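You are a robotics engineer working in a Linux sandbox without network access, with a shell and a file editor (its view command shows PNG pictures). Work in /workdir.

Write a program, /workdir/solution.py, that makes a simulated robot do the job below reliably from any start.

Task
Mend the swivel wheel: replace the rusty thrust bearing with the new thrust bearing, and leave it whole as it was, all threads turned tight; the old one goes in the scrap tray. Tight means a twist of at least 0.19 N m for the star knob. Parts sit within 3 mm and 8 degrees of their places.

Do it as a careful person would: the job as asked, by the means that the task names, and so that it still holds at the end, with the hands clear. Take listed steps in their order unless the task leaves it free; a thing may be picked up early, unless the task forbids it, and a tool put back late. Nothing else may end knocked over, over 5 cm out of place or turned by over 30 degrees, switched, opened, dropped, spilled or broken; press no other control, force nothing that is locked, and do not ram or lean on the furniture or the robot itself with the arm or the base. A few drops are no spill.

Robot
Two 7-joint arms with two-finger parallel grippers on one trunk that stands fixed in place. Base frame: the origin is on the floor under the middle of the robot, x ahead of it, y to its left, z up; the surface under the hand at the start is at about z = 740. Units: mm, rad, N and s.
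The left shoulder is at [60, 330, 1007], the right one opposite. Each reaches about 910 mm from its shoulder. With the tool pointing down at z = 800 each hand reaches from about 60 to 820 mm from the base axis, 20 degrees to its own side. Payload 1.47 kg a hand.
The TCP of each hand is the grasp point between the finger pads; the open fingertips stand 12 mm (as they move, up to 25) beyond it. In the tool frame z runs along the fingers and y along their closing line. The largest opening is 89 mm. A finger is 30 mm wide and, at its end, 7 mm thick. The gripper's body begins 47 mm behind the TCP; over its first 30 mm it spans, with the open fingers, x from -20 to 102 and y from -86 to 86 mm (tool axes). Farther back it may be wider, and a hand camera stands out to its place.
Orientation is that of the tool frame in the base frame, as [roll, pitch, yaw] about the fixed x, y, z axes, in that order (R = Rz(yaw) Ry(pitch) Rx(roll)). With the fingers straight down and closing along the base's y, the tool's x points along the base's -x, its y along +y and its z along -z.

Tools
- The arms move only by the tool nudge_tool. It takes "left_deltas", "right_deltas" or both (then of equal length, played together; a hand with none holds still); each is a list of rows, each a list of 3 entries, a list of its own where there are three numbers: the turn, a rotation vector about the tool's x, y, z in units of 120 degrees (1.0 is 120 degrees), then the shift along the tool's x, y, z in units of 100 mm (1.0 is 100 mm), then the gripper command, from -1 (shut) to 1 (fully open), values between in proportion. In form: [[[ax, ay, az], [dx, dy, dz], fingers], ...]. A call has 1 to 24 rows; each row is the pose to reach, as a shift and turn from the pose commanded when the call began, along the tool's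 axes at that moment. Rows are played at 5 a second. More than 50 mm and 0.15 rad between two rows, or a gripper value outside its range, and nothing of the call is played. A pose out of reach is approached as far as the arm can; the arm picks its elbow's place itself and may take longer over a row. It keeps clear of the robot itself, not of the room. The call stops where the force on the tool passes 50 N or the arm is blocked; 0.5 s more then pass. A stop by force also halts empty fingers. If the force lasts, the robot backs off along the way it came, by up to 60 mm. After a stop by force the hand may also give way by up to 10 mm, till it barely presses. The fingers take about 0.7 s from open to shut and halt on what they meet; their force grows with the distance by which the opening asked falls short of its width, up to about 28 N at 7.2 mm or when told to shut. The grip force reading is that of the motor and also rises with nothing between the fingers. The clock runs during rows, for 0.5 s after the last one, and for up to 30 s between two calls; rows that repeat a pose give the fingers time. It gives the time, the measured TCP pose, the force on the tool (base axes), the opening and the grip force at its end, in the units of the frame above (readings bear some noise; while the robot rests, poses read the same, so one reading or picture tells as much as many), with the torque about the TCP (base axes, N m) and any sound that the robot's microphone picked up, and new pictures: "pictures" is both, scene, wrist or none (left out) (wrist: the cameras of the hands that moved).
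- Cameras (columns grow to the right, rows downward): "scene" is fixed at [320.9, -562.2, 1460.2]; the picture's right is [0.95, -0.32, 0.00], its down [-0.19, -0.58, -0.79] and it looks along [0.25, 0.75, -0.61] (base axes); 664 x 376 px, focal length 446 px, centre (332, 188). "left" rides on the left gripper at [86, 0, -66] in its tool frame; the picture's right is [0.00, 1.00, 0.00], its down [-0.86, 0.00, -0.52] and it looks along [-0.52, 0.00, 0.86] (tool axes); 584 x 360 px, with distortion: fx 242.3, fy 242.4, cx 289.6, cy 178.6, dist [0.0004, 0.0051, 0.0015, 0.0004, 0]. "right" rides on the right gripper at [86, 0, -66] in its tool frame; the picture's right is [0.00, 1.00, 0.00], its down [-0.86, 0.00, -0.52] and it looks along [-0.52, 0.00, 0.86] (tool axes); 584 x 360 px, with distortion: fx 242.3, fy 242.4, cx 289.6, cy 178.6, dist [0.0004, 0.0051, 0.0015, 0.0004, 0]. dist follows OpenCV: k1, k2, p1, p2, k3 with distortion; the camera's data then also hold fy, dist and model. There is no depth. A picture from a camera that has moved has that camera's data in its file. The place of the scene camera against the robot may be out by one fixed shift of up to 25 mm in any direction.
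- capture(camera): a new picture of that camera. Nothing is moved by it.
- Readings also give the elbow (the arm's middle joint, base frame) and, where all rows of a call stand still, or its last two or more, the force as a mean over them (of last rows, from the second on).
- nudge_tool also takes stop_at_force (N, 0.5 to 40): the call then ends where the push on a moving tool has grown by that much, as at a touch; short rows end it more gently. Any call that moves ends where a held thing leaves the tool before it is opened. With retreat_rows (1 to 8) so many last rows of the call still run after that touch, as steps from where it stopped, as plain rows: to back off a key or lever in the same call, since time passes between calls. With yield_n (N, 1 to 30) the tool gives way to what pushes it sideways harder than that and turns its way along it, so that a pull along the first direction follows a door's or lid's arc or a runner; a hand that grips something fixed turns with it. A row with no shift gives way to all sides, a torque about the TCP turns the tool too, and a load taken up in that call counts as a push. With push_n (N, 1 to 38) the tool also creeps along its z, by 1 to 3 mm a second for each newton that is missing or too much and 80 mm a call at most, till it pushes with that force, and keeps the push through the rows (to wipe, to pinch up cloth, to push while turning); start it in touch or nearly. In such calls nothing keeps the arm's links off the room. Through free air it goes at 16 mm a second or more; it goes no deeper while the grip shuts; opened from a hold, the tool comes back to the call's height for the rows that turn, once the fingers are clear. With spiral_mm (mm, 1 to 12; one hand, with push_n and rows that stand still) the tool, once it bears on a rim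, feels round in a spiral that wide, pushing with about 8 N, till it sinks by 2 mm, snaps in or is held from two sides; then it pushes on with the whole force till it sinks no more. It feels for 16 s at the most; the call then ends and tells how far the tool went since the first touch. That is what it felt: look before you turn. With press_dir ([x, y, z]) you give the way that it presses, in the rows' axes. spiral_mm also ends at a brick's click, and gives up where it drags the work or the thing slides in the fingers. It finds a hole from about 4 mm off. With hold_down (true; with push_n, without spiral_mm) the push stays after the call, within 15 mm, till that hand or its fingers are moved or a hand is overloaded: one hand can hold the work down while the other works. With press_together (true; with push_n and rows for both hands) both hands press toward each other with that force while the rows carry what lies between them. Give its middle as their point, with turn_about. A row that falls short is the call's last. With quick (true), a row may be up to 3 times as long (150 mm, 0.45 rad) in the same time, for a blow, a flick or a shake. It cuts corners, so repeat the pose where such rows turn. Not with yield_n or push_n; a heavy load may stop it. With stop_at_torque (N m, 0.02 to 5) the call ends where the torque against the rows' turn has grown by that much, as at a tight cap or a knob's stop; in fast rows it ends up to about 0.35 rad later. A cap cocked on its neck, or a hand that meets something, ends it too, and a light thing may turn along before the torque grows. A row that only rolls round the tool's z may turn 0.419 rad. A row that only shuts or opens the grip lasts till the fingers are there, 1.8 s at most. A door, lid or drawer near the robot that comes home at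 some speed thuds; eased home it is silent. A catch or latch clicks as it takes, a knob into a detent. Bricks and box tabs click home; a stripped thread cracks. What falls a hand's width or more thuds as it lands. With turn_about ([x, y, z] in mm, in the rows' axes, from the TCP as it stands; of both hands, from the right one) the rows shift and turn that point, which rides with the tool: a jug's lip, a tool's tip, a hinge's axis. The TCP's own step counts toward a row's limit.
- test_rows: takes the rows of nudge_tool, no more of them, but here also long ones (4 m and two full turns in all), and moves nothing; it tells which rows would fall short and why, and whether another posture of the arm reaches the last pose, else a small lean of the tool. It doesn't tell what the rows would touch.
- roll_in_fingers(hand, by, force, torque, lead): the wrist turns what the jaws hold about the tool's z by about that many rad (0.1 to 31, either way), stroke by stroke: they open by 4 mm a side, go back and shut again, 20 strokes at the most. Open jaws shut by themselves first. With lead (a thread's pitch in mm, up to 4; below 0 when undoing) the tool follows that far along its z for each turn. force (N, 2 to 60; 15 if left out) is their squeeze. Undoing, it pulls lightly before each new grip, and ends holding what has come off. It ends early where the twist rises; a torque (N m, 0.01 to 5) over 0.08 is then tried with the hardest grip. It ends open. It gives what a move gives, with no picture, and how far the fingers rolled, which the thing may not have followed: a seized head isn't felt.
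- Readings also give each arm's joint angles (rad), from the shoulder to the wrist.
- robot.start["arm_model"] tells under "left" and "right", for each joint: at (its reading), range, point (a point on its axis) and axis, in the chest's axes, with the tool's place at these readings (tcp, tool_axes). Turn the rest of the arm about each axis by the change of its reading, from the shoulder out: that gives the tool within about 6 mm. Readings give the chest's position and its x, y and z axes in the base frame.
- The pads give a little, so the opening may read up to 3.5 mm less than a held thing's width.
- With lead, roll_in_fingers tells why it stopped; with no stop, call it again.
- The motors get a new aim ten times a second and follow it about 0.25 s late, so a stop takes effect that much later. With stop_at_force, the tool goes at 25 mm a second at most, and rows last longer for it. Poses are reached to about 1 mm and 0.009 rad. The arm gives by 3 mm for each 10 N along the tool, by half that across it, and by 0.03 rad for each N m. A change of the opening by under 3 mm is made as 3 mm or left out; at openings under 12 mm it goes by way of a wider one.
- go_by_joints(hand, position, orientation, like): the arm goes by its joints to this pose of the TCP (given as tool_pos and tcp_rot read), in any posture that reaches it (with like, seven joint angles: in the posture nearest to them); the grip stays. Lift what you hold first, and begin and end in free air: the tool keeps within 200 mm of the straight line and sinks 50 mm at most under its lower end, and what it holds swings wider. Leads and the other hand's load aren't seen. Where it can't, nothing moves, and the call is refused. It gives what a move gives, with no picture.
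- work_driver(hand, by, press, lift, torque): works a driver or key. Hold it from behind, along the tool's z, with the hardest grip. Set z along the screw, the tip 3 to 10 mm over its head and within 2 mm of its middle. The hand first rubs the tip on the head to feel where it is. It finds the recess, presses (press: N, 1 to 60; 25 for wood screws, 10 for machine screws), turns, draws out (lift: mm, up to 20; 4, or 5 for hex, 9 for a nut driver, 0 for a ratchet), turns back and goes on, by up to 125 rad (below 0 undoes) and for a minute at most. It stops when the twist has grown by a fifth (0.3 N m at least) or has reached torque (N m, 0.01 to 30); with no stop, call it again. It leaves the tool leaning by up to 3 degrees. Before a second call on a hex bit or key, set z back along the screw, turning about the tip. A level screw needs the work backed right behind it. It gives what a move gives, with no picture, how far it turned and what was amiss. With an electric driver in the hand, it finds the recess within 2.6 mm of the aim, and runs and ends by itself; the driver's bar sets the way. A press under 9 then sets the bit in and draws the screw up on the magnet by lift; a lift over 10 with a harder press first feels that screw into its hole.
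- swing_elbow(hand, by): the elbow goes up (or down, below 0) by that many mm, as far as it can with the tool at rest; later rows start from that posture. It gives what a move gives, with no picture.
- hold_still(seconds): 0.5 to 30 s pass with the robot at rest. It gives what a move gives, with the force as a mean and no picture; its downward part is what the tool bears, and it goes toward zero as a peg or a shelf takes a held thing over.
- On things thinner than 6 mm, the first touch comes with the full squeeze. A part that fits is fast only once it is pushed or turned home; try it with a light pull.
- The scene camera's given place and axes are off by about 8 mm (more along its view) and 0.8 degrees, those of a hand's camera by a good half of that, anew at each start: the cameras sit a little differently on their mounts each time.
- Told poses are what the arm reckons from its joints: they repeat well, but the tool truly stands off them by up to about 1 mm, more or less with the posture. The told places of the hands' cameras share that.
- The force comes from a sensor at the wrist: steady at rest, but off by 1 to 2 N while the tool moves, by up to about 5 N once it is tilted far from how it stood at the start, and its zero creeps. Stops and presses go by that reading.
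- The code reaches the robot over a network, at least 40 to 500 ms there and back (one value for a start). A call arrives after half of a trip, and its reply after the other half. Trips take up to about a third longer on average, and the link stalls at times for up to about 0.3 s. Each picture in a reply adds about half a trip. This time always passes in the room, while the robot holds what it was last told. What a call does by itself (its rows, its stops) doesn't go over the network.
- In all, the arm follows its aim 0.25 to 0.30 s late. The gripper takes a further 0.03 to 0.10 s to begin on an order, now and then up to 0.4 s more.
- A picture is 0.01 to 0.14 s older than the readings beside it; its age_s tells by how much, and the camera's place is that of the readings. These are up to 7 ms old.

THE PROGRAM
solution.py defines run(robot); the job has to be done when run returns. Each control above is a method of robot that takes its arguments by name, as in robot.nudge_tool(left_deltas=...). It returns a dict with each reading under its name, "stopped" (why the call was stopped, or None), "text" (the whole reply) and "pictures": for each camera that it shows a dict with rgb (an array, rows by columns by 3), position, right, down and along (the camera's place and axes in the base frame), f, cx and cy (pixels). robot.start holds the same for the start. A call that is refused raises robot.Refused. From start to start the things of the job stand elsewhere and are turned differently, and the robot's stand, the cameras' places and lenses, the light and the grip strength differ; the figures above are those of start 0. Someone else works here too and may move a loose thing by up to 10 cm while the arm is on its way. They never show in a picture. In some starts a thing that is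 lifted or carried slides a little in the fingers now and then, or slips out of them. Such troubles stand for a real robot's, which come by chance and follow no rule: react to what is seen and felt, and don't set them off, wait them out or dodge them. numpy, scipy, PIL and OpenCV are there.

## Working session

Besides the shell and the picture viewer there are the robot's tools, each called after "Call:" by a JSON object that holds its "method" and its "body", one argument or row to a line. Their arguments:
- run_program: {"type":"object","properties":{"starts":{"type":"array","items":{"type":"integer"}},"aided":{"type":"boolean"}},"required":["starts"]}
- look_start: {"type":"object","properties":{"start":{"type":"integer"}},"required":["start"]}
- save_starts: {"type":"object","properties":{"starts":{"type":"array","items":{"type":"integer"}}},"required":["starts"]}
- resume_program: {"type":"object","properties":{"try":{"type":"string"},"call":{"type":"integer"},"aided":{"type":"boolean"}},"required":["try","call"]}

Start 0 reads:
time: 0.0
left_tool_pos: [336.5, 200.5, 1147.9]
left_tcp_rot: [-3.141, 0.0, 3.141]
left_contact_force: [0.0, 0.0, 0.0]
left_wrist_torque: [0.0, 0.0, 0.0]
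left_grip_width: 88.7
left_gripper_force: 0.1
left_joint angles: [1.304, -0.672, -0.522, 1.997, -0.319, 1.74, -2.316]
left_elbow: [46.2, 479.1, 1265.2]
right_tool_pos: [385.3, -68.2, 1172.6]
right_tcp_rot: [-3.141, 0.0, -3.14]
right_contact_force: [0.0, 0.0, 0.0]
right_wrist_torque: [0.0, 0.0, 0.0]
right_grip_width: 88.7
right_gripper_force: 0.1
right_joint angles: [0.613, -0.145, 0.056, 1.606, 0.009, 1.682, -2.473]
right_elbow: [66.0, -322.0, 1304.1]
chest position: [-0.2, 0.1, 1006.9]
chest axes: [[1.0, 0.0004, 0.0], [-0.0004, 1.0, 0.0], [0.0, 0.0, 1.0]]
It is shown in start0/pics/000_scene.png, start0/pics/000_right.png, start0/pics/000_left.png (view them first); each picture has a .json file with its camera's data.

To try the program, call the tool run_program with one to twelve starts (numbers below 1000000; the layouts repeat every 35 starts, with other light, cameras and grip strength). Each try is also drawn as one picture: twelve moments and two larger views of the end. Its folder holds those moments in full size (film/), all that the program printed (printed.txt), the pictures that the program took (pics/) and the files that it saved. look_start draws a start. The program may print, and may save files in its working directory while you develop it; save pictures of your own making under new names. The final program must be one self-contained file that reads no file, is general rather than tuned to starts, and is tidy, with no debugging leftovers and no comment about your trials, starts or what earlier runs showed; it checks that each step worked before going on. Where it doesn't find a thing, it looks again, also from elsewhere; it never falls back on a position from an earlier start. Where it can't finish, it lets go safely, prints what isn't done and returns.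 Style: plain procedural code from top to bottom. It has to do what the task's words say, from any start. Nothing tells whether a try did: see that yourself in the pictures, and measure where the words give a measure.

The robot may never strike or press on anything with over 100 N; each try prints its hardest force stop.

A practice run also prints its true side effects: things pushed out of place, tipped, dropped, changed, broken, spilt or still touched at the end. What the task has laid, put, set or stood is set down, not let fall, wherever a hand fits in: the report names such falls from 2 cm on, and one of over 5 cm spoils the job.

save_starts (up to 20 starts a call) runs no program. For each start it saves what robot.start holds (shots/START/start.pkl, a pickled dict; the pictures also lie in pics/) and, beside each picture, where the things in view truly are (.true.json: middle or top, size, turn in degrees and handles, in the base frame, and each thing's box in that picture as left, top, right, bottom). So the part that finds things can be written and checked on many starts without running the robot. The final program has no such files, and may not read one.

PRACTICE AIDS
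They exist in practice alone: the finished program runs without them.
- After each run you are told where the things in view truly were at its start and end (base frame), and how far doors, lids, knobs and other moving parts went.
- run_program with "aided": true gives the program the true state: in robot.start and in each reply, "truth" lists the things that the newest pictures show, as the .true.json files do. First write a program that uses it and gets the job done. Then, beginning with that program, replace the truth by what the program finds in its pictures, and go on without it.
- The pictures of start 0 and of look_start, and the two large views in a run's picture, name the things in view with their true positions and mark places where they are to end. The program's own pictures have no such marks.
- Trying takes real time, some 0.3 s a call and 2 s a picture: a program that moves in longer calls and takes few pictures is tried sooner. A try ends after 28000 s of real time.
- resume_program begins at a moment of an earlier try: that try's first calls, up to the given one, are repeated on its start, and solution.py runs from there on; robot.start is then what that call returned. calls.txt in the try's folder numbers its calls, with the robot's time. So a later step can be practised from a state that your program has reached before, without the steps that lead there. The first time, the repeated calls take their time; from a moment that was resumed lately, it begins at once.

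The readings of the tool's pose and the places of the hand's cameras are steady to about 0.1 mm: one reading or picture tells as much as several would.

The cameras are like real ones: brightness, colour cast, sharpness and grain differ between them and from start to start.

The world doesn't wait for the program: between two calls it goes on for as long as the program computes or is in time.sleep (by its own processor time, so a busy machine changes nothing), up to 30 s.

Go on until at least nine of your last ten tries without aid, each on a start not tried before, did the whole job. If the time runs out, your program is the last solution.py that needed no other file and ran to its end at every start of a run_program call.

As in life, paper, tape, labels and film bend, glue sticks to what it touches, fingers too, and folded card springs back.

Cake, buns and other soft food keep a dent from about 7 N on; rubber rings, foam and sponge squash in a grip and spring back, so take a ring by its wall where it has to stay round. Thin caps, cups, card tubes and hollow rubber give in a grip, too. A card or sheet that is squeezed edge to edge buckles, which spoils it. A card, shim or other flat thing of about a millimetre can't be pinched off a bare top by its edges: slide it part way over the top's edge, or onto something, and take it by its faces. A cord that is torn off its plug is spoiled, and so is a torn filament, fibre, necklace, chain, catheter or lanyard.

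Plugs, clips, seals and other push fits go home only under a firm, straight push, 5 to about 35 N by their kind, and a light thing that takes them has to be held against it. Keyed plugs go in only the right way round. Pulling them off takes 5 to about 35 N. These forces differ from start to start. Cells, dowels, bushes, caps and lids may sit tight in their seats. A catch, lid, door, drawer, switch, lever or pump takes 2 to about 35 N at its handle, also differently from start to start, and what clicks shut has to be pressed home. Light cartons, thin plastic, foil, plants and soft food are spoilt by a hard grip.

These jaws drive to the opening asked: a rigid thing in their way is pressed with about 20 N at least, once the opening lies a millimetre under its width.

```bash
cd /workdir; ls -laR . | head -50; cat start0/pics/*.json; nproc; free -g; python3 -c "import numpy, scipy, cv2, PIL, sys; print(sys.version, numpy.__version__, scipy.__version__, cv2.__version__)"
```

```text
.:
total 16
drwxr-xr-x  4 agent agent 4096 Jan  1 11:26 .
drwxr-xr-x 22 root  root  4096 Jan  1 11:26 ..
drwxr-xr-x  2 agent agent 4096 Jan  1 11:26 pics
drwxr-xr-x  3 agent agent 4096 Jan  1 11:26 start0

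./pics:
total 8
drwxr-xr-x 2 agent agent 4096 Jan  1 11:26 .
drwxr-xr-x 4 agent agent 4096 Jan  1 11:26 ..

./start0:
total 12
drwxr-xr-x 3 agent agent 4096 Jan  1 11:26 .
drwxr-xr-x 4 agent agent 4096 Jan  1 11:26 ..
drwxr-xr-x 2 agent agent 4096 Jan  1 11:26 pics

./start0/pics:
total 880
drwxr-xr-x 2 agent agent   4096 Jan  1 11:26 .
drwxr-xr-x 3 agent agent   4096 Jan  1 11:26 ..
-rw-r--r-- 1 agent agent    271 Jan  1  1970 000_left.json
-rw-r--r-- 1 agent agent 247408 Jan  1  1970 000_left.png
-rw-r--r-- 1 agent agent    270 Jan  1  1970 000_right.json
-rw-r--r-- 1 agent agent 247217 Jan  1  1970 000_right.png
-rw-r--r-- 1 agent agent    196 Jan  1  1970 000_scene.json
-rw-r--r-- 1 agent agent 378304 Jan  1  1970 000_scene.png
{"position": [250.2, 199.8, 1212.3], "right": [-0.001, 1.0, -0.0007], "down": [0.8558, 0.0012, 0.5174], "along": [0.5174, -0.0002, -0.8558], "f": 242.3, "cx": 289.6, "cy": 178.6, "fy": 242.4, "dist": [0.0004, 0.0051, 0.0015, 0.0004, 0], "model": "radial", "age_s": 0.016}{"position": [298.1, -67.4, 1238.9], "right": [-0.0019, 1.0, -0.0008], "down": [0.8558, 0.002, 0.5173], "along": [0.5173, 0.0003, -0.8558], "f": 242.3, "cx": 289.6, "cy": 178.6, "fy": 242.4, "dist": [0.0004, 0.0051, 0.0015, 0.0004, 0], "model": "radial", "age_s": 0.024}{"position": [320.9, -562.2, 1460.2], "right": [0.9482, -0.3178, 0.0], "down": [-0.1932, -0.5766, -0.7938], "along": [0.2522, 0.7527, -0.6081], "f": 445.9, "cx": 332.0, "cy": 188.0, "age_s": 0.03}2
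               total        used        free      shared  buff/cache   available
Mem:               3           0           3           0           0           3
Swap:              0           0           0
3.13.15 (main, Aug  5 2026, 12:25:43) [GCC 15.3.0] 2.3.5 1.16.1 4.12.0
```

View /workdir/start0/pics/000_scene.png

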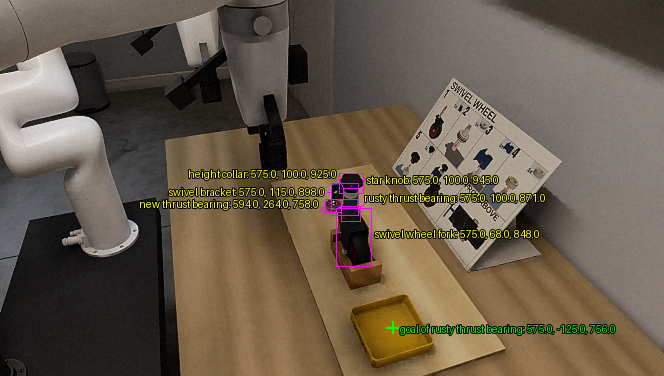

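View /workdir/start0/pics/000_right.png

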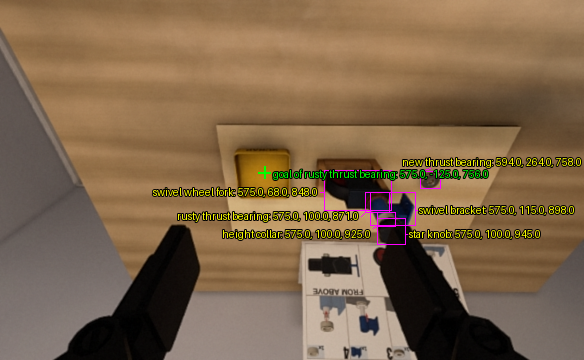

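View /workdir/start0/pics/000_left.png

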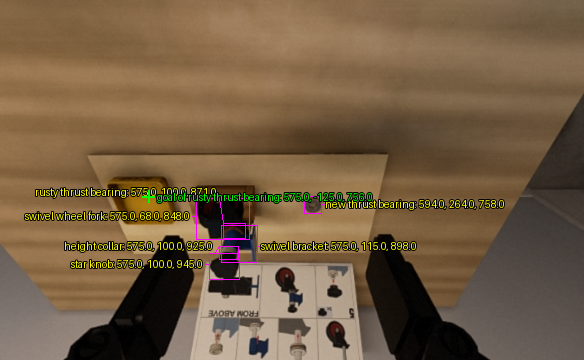

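Call:
{"method": "save_starts", "body": {
  "starts": [0,1,2,3,4,5,6,7,8,9,10,11,12,13,14,15,16,17,18,19]
}}

```text
shots/0: start.pkl, pics/000_scene.true.json, pics/000_right.true.json, pics/000_left.true.json
shots/1: start.pkl, pics/000_scene.true.json, pics/000_right.true.json, pics/000_left.true.json
shots/2: start.pkl, pics/000_scene.true.json, pics/000_right.true.json, pics/000_left.true.json
shots/3: start.pkl, pics/000_scene.true.json, pics/000_right.true.json, pics/000_left.true.json
shots/4: start.pkl, pics/000_scene.true.json, pics/000_right.true.json, pics/000_left.true.json
shots/5: start.pkl, pics/000_scene.true.json, pics/000_right.true.json, pics/000_left.true.json
shots/6: start.pkl, pics/000_scene.true.json, pics/000_right.true.json, pics/000_left.true.json
shots/7: start.pkl, pics/000_scene.true.json, pics/000_right.true.json, pics/000_left.true.json
shots/8: start.pkl, pics/000_scene.true.json, pics/000_right.true.json, pics/000_left.true.json
shots/9: start.pkl, pics/000_scene.true.json, pics/000_right.true.json, pics/000_left.true.json
shots/10: start.pkl, pics/000_scene.true.json, pics/000_right.true.json, pics/000_left.true.json
shots/11: start.pkl, pics/000_scene.true.json, pics/000_right.true.json, pics/000_left.true.json
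shots/12: start.pkl, pics/000_scene.true.json, pics/000_right.true.json, pics/000_left.true.json
shots/13: start.pkl, pics/000_scene.true.json, pics/000_right.true.json, pics/000_left.true.json
shots/14: start.pkl, pics/000_scene.true.json, pics/000_right.true.json, pics/000_left.true.json
shots/15: start.pkl, pics/000_scene.true.json, pics/000_right.true.json, pics/000_left.true.json
shots/16: start.pkl, pics/000_scene.true.json, pics/000_right.true.json, pics/000_left.true.json
shots/17: start.pkl, pics/000_scene.true.json, pics/000_right.true.json, pics/000_left.true.json
shots/18: start.pkl, pics/000_scene.true.json, pics/000_right.true.json, pics/000_left.true.json
shots/19: start.pkl, pics/000_scene.true.json, pics/000_right.true.json, pics/000_left.true.json
```

Call:
{"method": "save_starts", "body": {
  "starts": [20,21,22,23,24,25,26,27,28,29,30,31,32,33,34]
}}

```text
shots/20: start.pkl, pics/000_scene.true.json, pics/000_right.true.json, pics/000_left.true.json
shots/21: start.pkl, pics/000_scene.true.json, pics/000_right.true.json, pics/000_left.true.json
shots/22: start.pkl, pics/000_scene.true.json, pics/000_right.true.json, pics/000_left.true.json
shots/23: start.pkl, pics/000_scene.true.json, pics/000_right.true.json, pics/000_left.true.json
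shots/24: start.pkl, pics/000_scene.true.json, pics/000_right.true.json, pics/000_left.true.json
shots/25: start.pkl, pics/000_scene.true.json, pics/000_right.true.json, pics/000_left.true.json
shots/26: start.pkl, pics/000_scene.true.json, pics/000_right.true.json, pics/000_left.true.json
shots/27: start.pkl, pics/000_scene.true.json, pics/000_right.true.json, pics/000_left.true.json
shots/28: start.pkl, pics/000_scene.true.json, pics/000_right.true.json, pics/000_left.true.json
shots/29: start.pkl, pics/000_scene.true.json, pics/000_right.true.json, pics/000_left.true.json
shots/30: start.pkl, pics/000_scene.true.json, pics/000_right.true.json, pics/000_left.true.json
shots/31: start.pkl, pics/000_scene.true.json, pics/000_right.true.json, pics/000_left.true.json
shots/32: start.pkl, pics/000_scene.true.json, pics/000_right.true.json, pics/000_left.true.json
shots/33: start.pkl, pics/000_scene.true.json, pics/000_right.true.json, pics/000_left.true.json
shots/34: start.pkl, pics/000_scene.true.json, pics/000_right.true.json, pics/000_left.true.json
```

```bash
cd /workdir; ls shots/0 shots/0/pics; cat shots/0/pics/*.true.json; python3 -c "
import pickle
s=pickle.load(open('shots/0/start.pkl','rb'))
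for k,v in s.items():
    if k!='pictures': print(k,':',v)
for k,v in s['pictures'].items(): print(k,{a:(b if a!='rgb' else b.shape) for a,b in v.items()})
"
```

```text
shots/0:
pics
start.pkl

shots/0/pics:
000_left.json
000_left.png
000_left.true.json
000_right.json
000_right.png
000_right.true.json
000_scene.json
000_scene.png
000_scene.true.json
{"time_s": 0.0, "things": [{"name": "new thrust bearing", "centre": [594.0, 264.0, 758.0], "size": [40.0, 40.0, 12.0], "yaw": -144.0, "tilt": 0, "foot_top_z": [752.0, 764.0], "box": [304, 196, 321, 213]}, {"name": "swivel bracket", "centre": [575.0, 115.0, 898.0], "size": [59.0, 56.0, 42.0], "yaw": -90.0, "tilt": 0, "foot_top_z": [877.0, 919.0], "box": [221, 225, 257, 262]}, {"name": "height collar", "centre": [575.0, 100.0, 925.0], "size": [30.0, 30.0, 12.0], "yaw": -90.0, "tilt": 0, "foot_top_z": [919.0, 931.0], "box": [219, 246, 238, 259]}, {"name": "star knob", "centre": [575.0, 100.0, 945.0], "size": [46.0, 44.0, 26.0], "yaw": -90.0, "tilt": 0, "foot_top_z": [932.0, 958.0], "box": [209, 253, 239, 279]}, {"name": "rusty thrust bearing", "centre": [575.0, 100.0, 871.0], "size": [40.0, 40.0, 12.0], "yaw": -90.0, "tilt": 0, "foot_top_z": [865.0, 877.0], "box": [223, 223, 245, 238]}, {"name": "scrap", "top": [575.0, -125.0, 756.0], "size": [114.0, 114.0], "yaw": -90.0}, {"name": "swivel wheel fork", "centre": [575.0, 68.0, 848.0], "size": [116.0, 58.0, 192.0], "yaw": -90.0, "tilt": 0, "foot_top_z": [752.0, 944.0], "box": [196, 198, 249, 239]}]}{"time_s": 0.0, "things": [{"name": "new thrust bearing", "centre": [594.0, 264.0, 758.0], "size": [40.0, 40.0, 12.0], "yaw": -144.0, "tilt": 0, "foot_top_z": [752.0, 764.0], "box": [420, 171, 440, 188]}, {"name": "swivel bracket", "centre": [575.0, 115.0, 898.0], "size": [59.0, 56.0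, 42.0], "yaw": -90.0, "tilt": 0, "foot_top_z": [877.0, 919.0], "box": [370, 192, 415, 225]}, {"name": "height collar", "centre": [575.0, 100.0, 925.0], "size": [30.0, 30.0, 12.0], "yaw": -90.0, "tilt": 0, "foot_top_z": [919.0, 931.0], "box": [377, 212, 395, 226]}, {"name": "star knob", "centre": [575.0, 100.0, 945.0], "size": [46.0, 44.0, 26.0], "yaw": -90.0, "tilt": 0, "foot_top_z": [932.0, 958.0], "box": [377, 218, 405, 244]}, {"name": "rusty thrust bearing", "centre": [575.0, 100.0, 871.0], "size": [40.0, 40.0, 12.0], "yaw": -90.0, "tilt": 0, "foot_top_z": [865.0, 877.0], "box": [365, 192, 389, 212]}, {"name": "scrap", "top": [575.0, -125.0, 756.0], "size": [114.0, 114.0], "yaw": -90.0}, {"name": "swivel wheel fork", "centre": [575.0, 68.0, 848.0], "size": [116.0, 58.0, 192.0], "yaw": -90.0, "tilt": 0, "foot_top_z": [752.0, 944.0], "box": [324, 170, 391, 210]}]}{"time_s": 0.0, "things": [{"name": "new thrust bearing", "centre": [594.0, 264.0, 758.0], "size": [40.0, 40.0, 12.0], "yaw": -144.0, "tilt": 0, "foot_top_z": [752.0, 764.0], "box": [325, 199, 341, 212]}, {"name": "swivel bracket", "centre": [575.0, 115.0, 898.0], "size": [59.0, 56.0, 42.0], "yaw": -90.0, "tilt": 0, "foot_top_z": [877.0, 919.0], "box": [331, 183, 358, 215]}, {"name": "height collar", "centre": [575.0, 100.0, 925.0], "size": [30.0, 30.0, 12.0], "yaw": -90.0, "tilt": 0, "foot_top_z": [919.0, 931.0], "box": [343, 188, 358, 199]}, {"name": "star knob", "centre": [575.0, 100.0, 945.0], "size": [46.0, 44.0, 26.0], "yaw": -90.0, "tilt": 0, "foot_top_z": [932.0, 958.0], "box": [339, 173, 363, 193]}, {"name": "rusty thrust bearing", "centre": [575.0, 100.0, 871.0], "size": [40.0, 40.0, 12.0], "yaw": -90.0, "tilt": 0, "foot_top_z": [865.0, 877.0], "box": [341, 206, 360, 221]}, {"name": "scrap", "top": [575.0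, -125.0, 756.0], "size": [114.0, 114.0], "yaw": -90.0}, {"name": "swivel wheel fork", "centre": [575.0, 68.0, 848.0], "size": [116.0, 58.0, 192.0], "yaw": -90.0, "tilt": 0, "foot_top_z": [752.0, 944.0], "box": [336, 208, 371, 266]}]}stopped : None
text : time: 0.0
left_tool_pos: [336.5, 200.5, 1147.9]
left_tcp_rot: [-3.141, 0.0, 3.141]
left_contact_force: [0.0, 0.0, 0.0]
left_wrist_torque: [0.0, 0.0, 0.0]
left_grip_width: 88.7
left_gripper_force: 0.1
left_joint angles: [1.304, -0.672, -0.522, 1.997, -0.319, 1.74, -2.316]
left_elbow: [46.2, 479.1, 1265.2]
right_tool_pos: [385.3, -68.2, 1172.6]
right_tcp_rot: [-3.141, 0.0, -3.14]
right_contact_force: [0.0, 0.0, 0.0]
right_wrist_torque: [0.0, 0.0, 0.0]
right_grip_width: 88.7
right_gripper_force: 0.1
right_joint angles: [0.613, -0.145, 0.056, 1.606, 0.009, 1.682, -2.473]
right_elbow: [66.0, -322.0, 1304.1]
chest position: [-0.2, 0.1, 1006.9]
chest axes: [[1.0, 0.0004, 0.0], [-0.0004, 1.0, 0.0], [0.0, 0.0, 1.0]]
time : 0.0
left_tool_pos : [336.5, 200.5, 1147.9]
left_tcp_rot : [-3.141, 0.0, 3.141]
left_contact_force : [0.0, 0.0, 0.0]
left_wrist_torque : [0.0, 0.0, 0.0]
left_grip_width : 88.7
left_gripper_force : 0.1
left_joint angles : [1.304, -0.672, -0.522, 1.997, -0.319, 1.74, -2.316]
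left_elbow : [46.2, 479.1, 1265.2]
right_tool_pos : [385.3, -68.2, 1172.6]
right_tcp_rot : [-3.141, 0.0, -3.14]
right_contact_force : [0.0, 0.0, 0.0]
right_wrist_torque : [0.0, 0.0, 0.0]
right_grip_width : 88.7
right_gripper_force : 0.1
right_joint angles : [0.613, -0.145, 0.056, 1.606, 0.009, 1.682, -2.473]
right_elbow : [66.0, -322.0, 1304.1]
chest position : [-0.2, 0.1, 1006.9]
chest axes : [[1.0, 0.0004, 0.0], [-0.0004, 1.0, 0.0], [0.0, 0.0, 1.0]]
arm_model : {'left': {'at': [1.30376, -0.67248, -0.52185, 1.99701, -0.32027, 1.73974, -2.31588], 'range': [[-3.05433, 3.05433], [-2.02458, 2.05949], [-3.05433, 3.05433], [-0.05236, 3.15905], [-3.05433, 3.05433], [-1.65806, 3.10669], [-3.05433, 3.05433]], 'point': [[60.0, 330.0, 0.0], [60.0, 330.0, 0.0], [11.8, 506.0, 229.2], [46.5, 478.6, 257.6], [285.1, 256.2, 387.7], [285.1, 256.2, 387.7], [336.6, 200.4, 290.7]], 'axis': [[0.0, 0.0, -1.0], [0.9645, 0.2639, 0.0], [0.1644, -0.6008, -0.7823], [0.7332, 0.6049, -0.3105], [-0.6688, 0.7242, -0.1683], [0.7347, 0.6784, -0.0003], [0.0001, 0.0002, 1.0]], 'slides': [False, False, False, False, False, False, False], 'tcp': [336.6, 200.3, 140.9], 'tool_axes': [[-1.0, -0.0005, 0.0001], [-0.0005, 1.0, -0.0002], [-0.0001, -0.0002, -1.0]]}, 'right': {'at': [0.61348, -0.14504, 0.05655, 1.60483, 0.00785, 1.6818, -2.47226], 'range': [[-3.05433, 3.05433], [-2.02458, 2.05949], [-3.05433, 3.05433], [-0.05236, 3.15905], [-3.05433, 3.05433], [-1.65806, 3.10669], [-3.05433, 3.05433]], 'point': [[60.0, -330.0, 0.0], [60.0, -330.0, 0.0], [25.4, -354.4, 289.9], [66.1, -322.1, 297.5], [325.7, -115.4, 412.4], [325.7, -115.4, 412.4], [385.3, -68.3, 315.4]], 'axis': [[0.0, 0.0, 1.0], [-0.5757, 0.8177, 0.0], [-0.1182, -0.0832, 0.9895], [-0.6205, 0.7842, -0.0082], [0.7788, 0.6174, 0.1105], [-0.6212, 0.7837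, -0.0003], [0.0, -0.0004, -1.0]], 'slides': [False, False, False, False, False, False, False], 'tcp': [385.3, -68.3, 165.6], 'tool_axes': [[-1.0, -0.001, 0.0], [-0.001, 1.0, -0.0004], [0.0, -0.0004, -1.0]]}}
scene {'position': array([ 320.9, -562.2, 1460.2]), 'right': array([ 0.9482, -0.3178,  0.    ]), 'down': array([-0.1932, -0.5766, -0.7938]), 'along': array([ 0.2522,  0.7527, -0.6081]), 'f': 445.9, 'cx': 332.0, 'cy': 188.0, 'age_s': 0.03, 'rgb': (376, 664, 3)}
right {'position': array([ 298.1,  -67.4, 1238.9]), 'right': array([-1.9e-03,  1.0e+00, -8.0e-04]), 'down': array([0.8558, 0.002 , 0.5173]), 'along': array([ 5.173e-01,  3.000e-04, -8.558e-01]), 'f': 242.3, 'cx': 289.6, 'cy': 178.6, 'fy': 242.4, 'dist': array([0.0004, 0.0051, 0.0015, 0.0004, 0.    ]), 'model': 'radial', 'age_s': 0.024, 'rgb': (360, 584, 3)}
left {'position': array([ 250.2,  199.8, 1212.3]), 'right': array([-1.e-03,  1.e+00, -7.e-04]), 'down': array([0.8558, 0.0012, 0.5174]), 'along': array([ 5.174e-01, -2.000e-04, -8.558e-01]), 'f': 242.3, 'cx': 289.6, 'cy': 178.6, 'fy': 242.4, 'dist': array([0.0004, 0.0051, 0.0015, 0.0004, 0.    ]), 'model': 'radial', 'age_s': 0.016, 'rgb': (360, 584, 3)}
```

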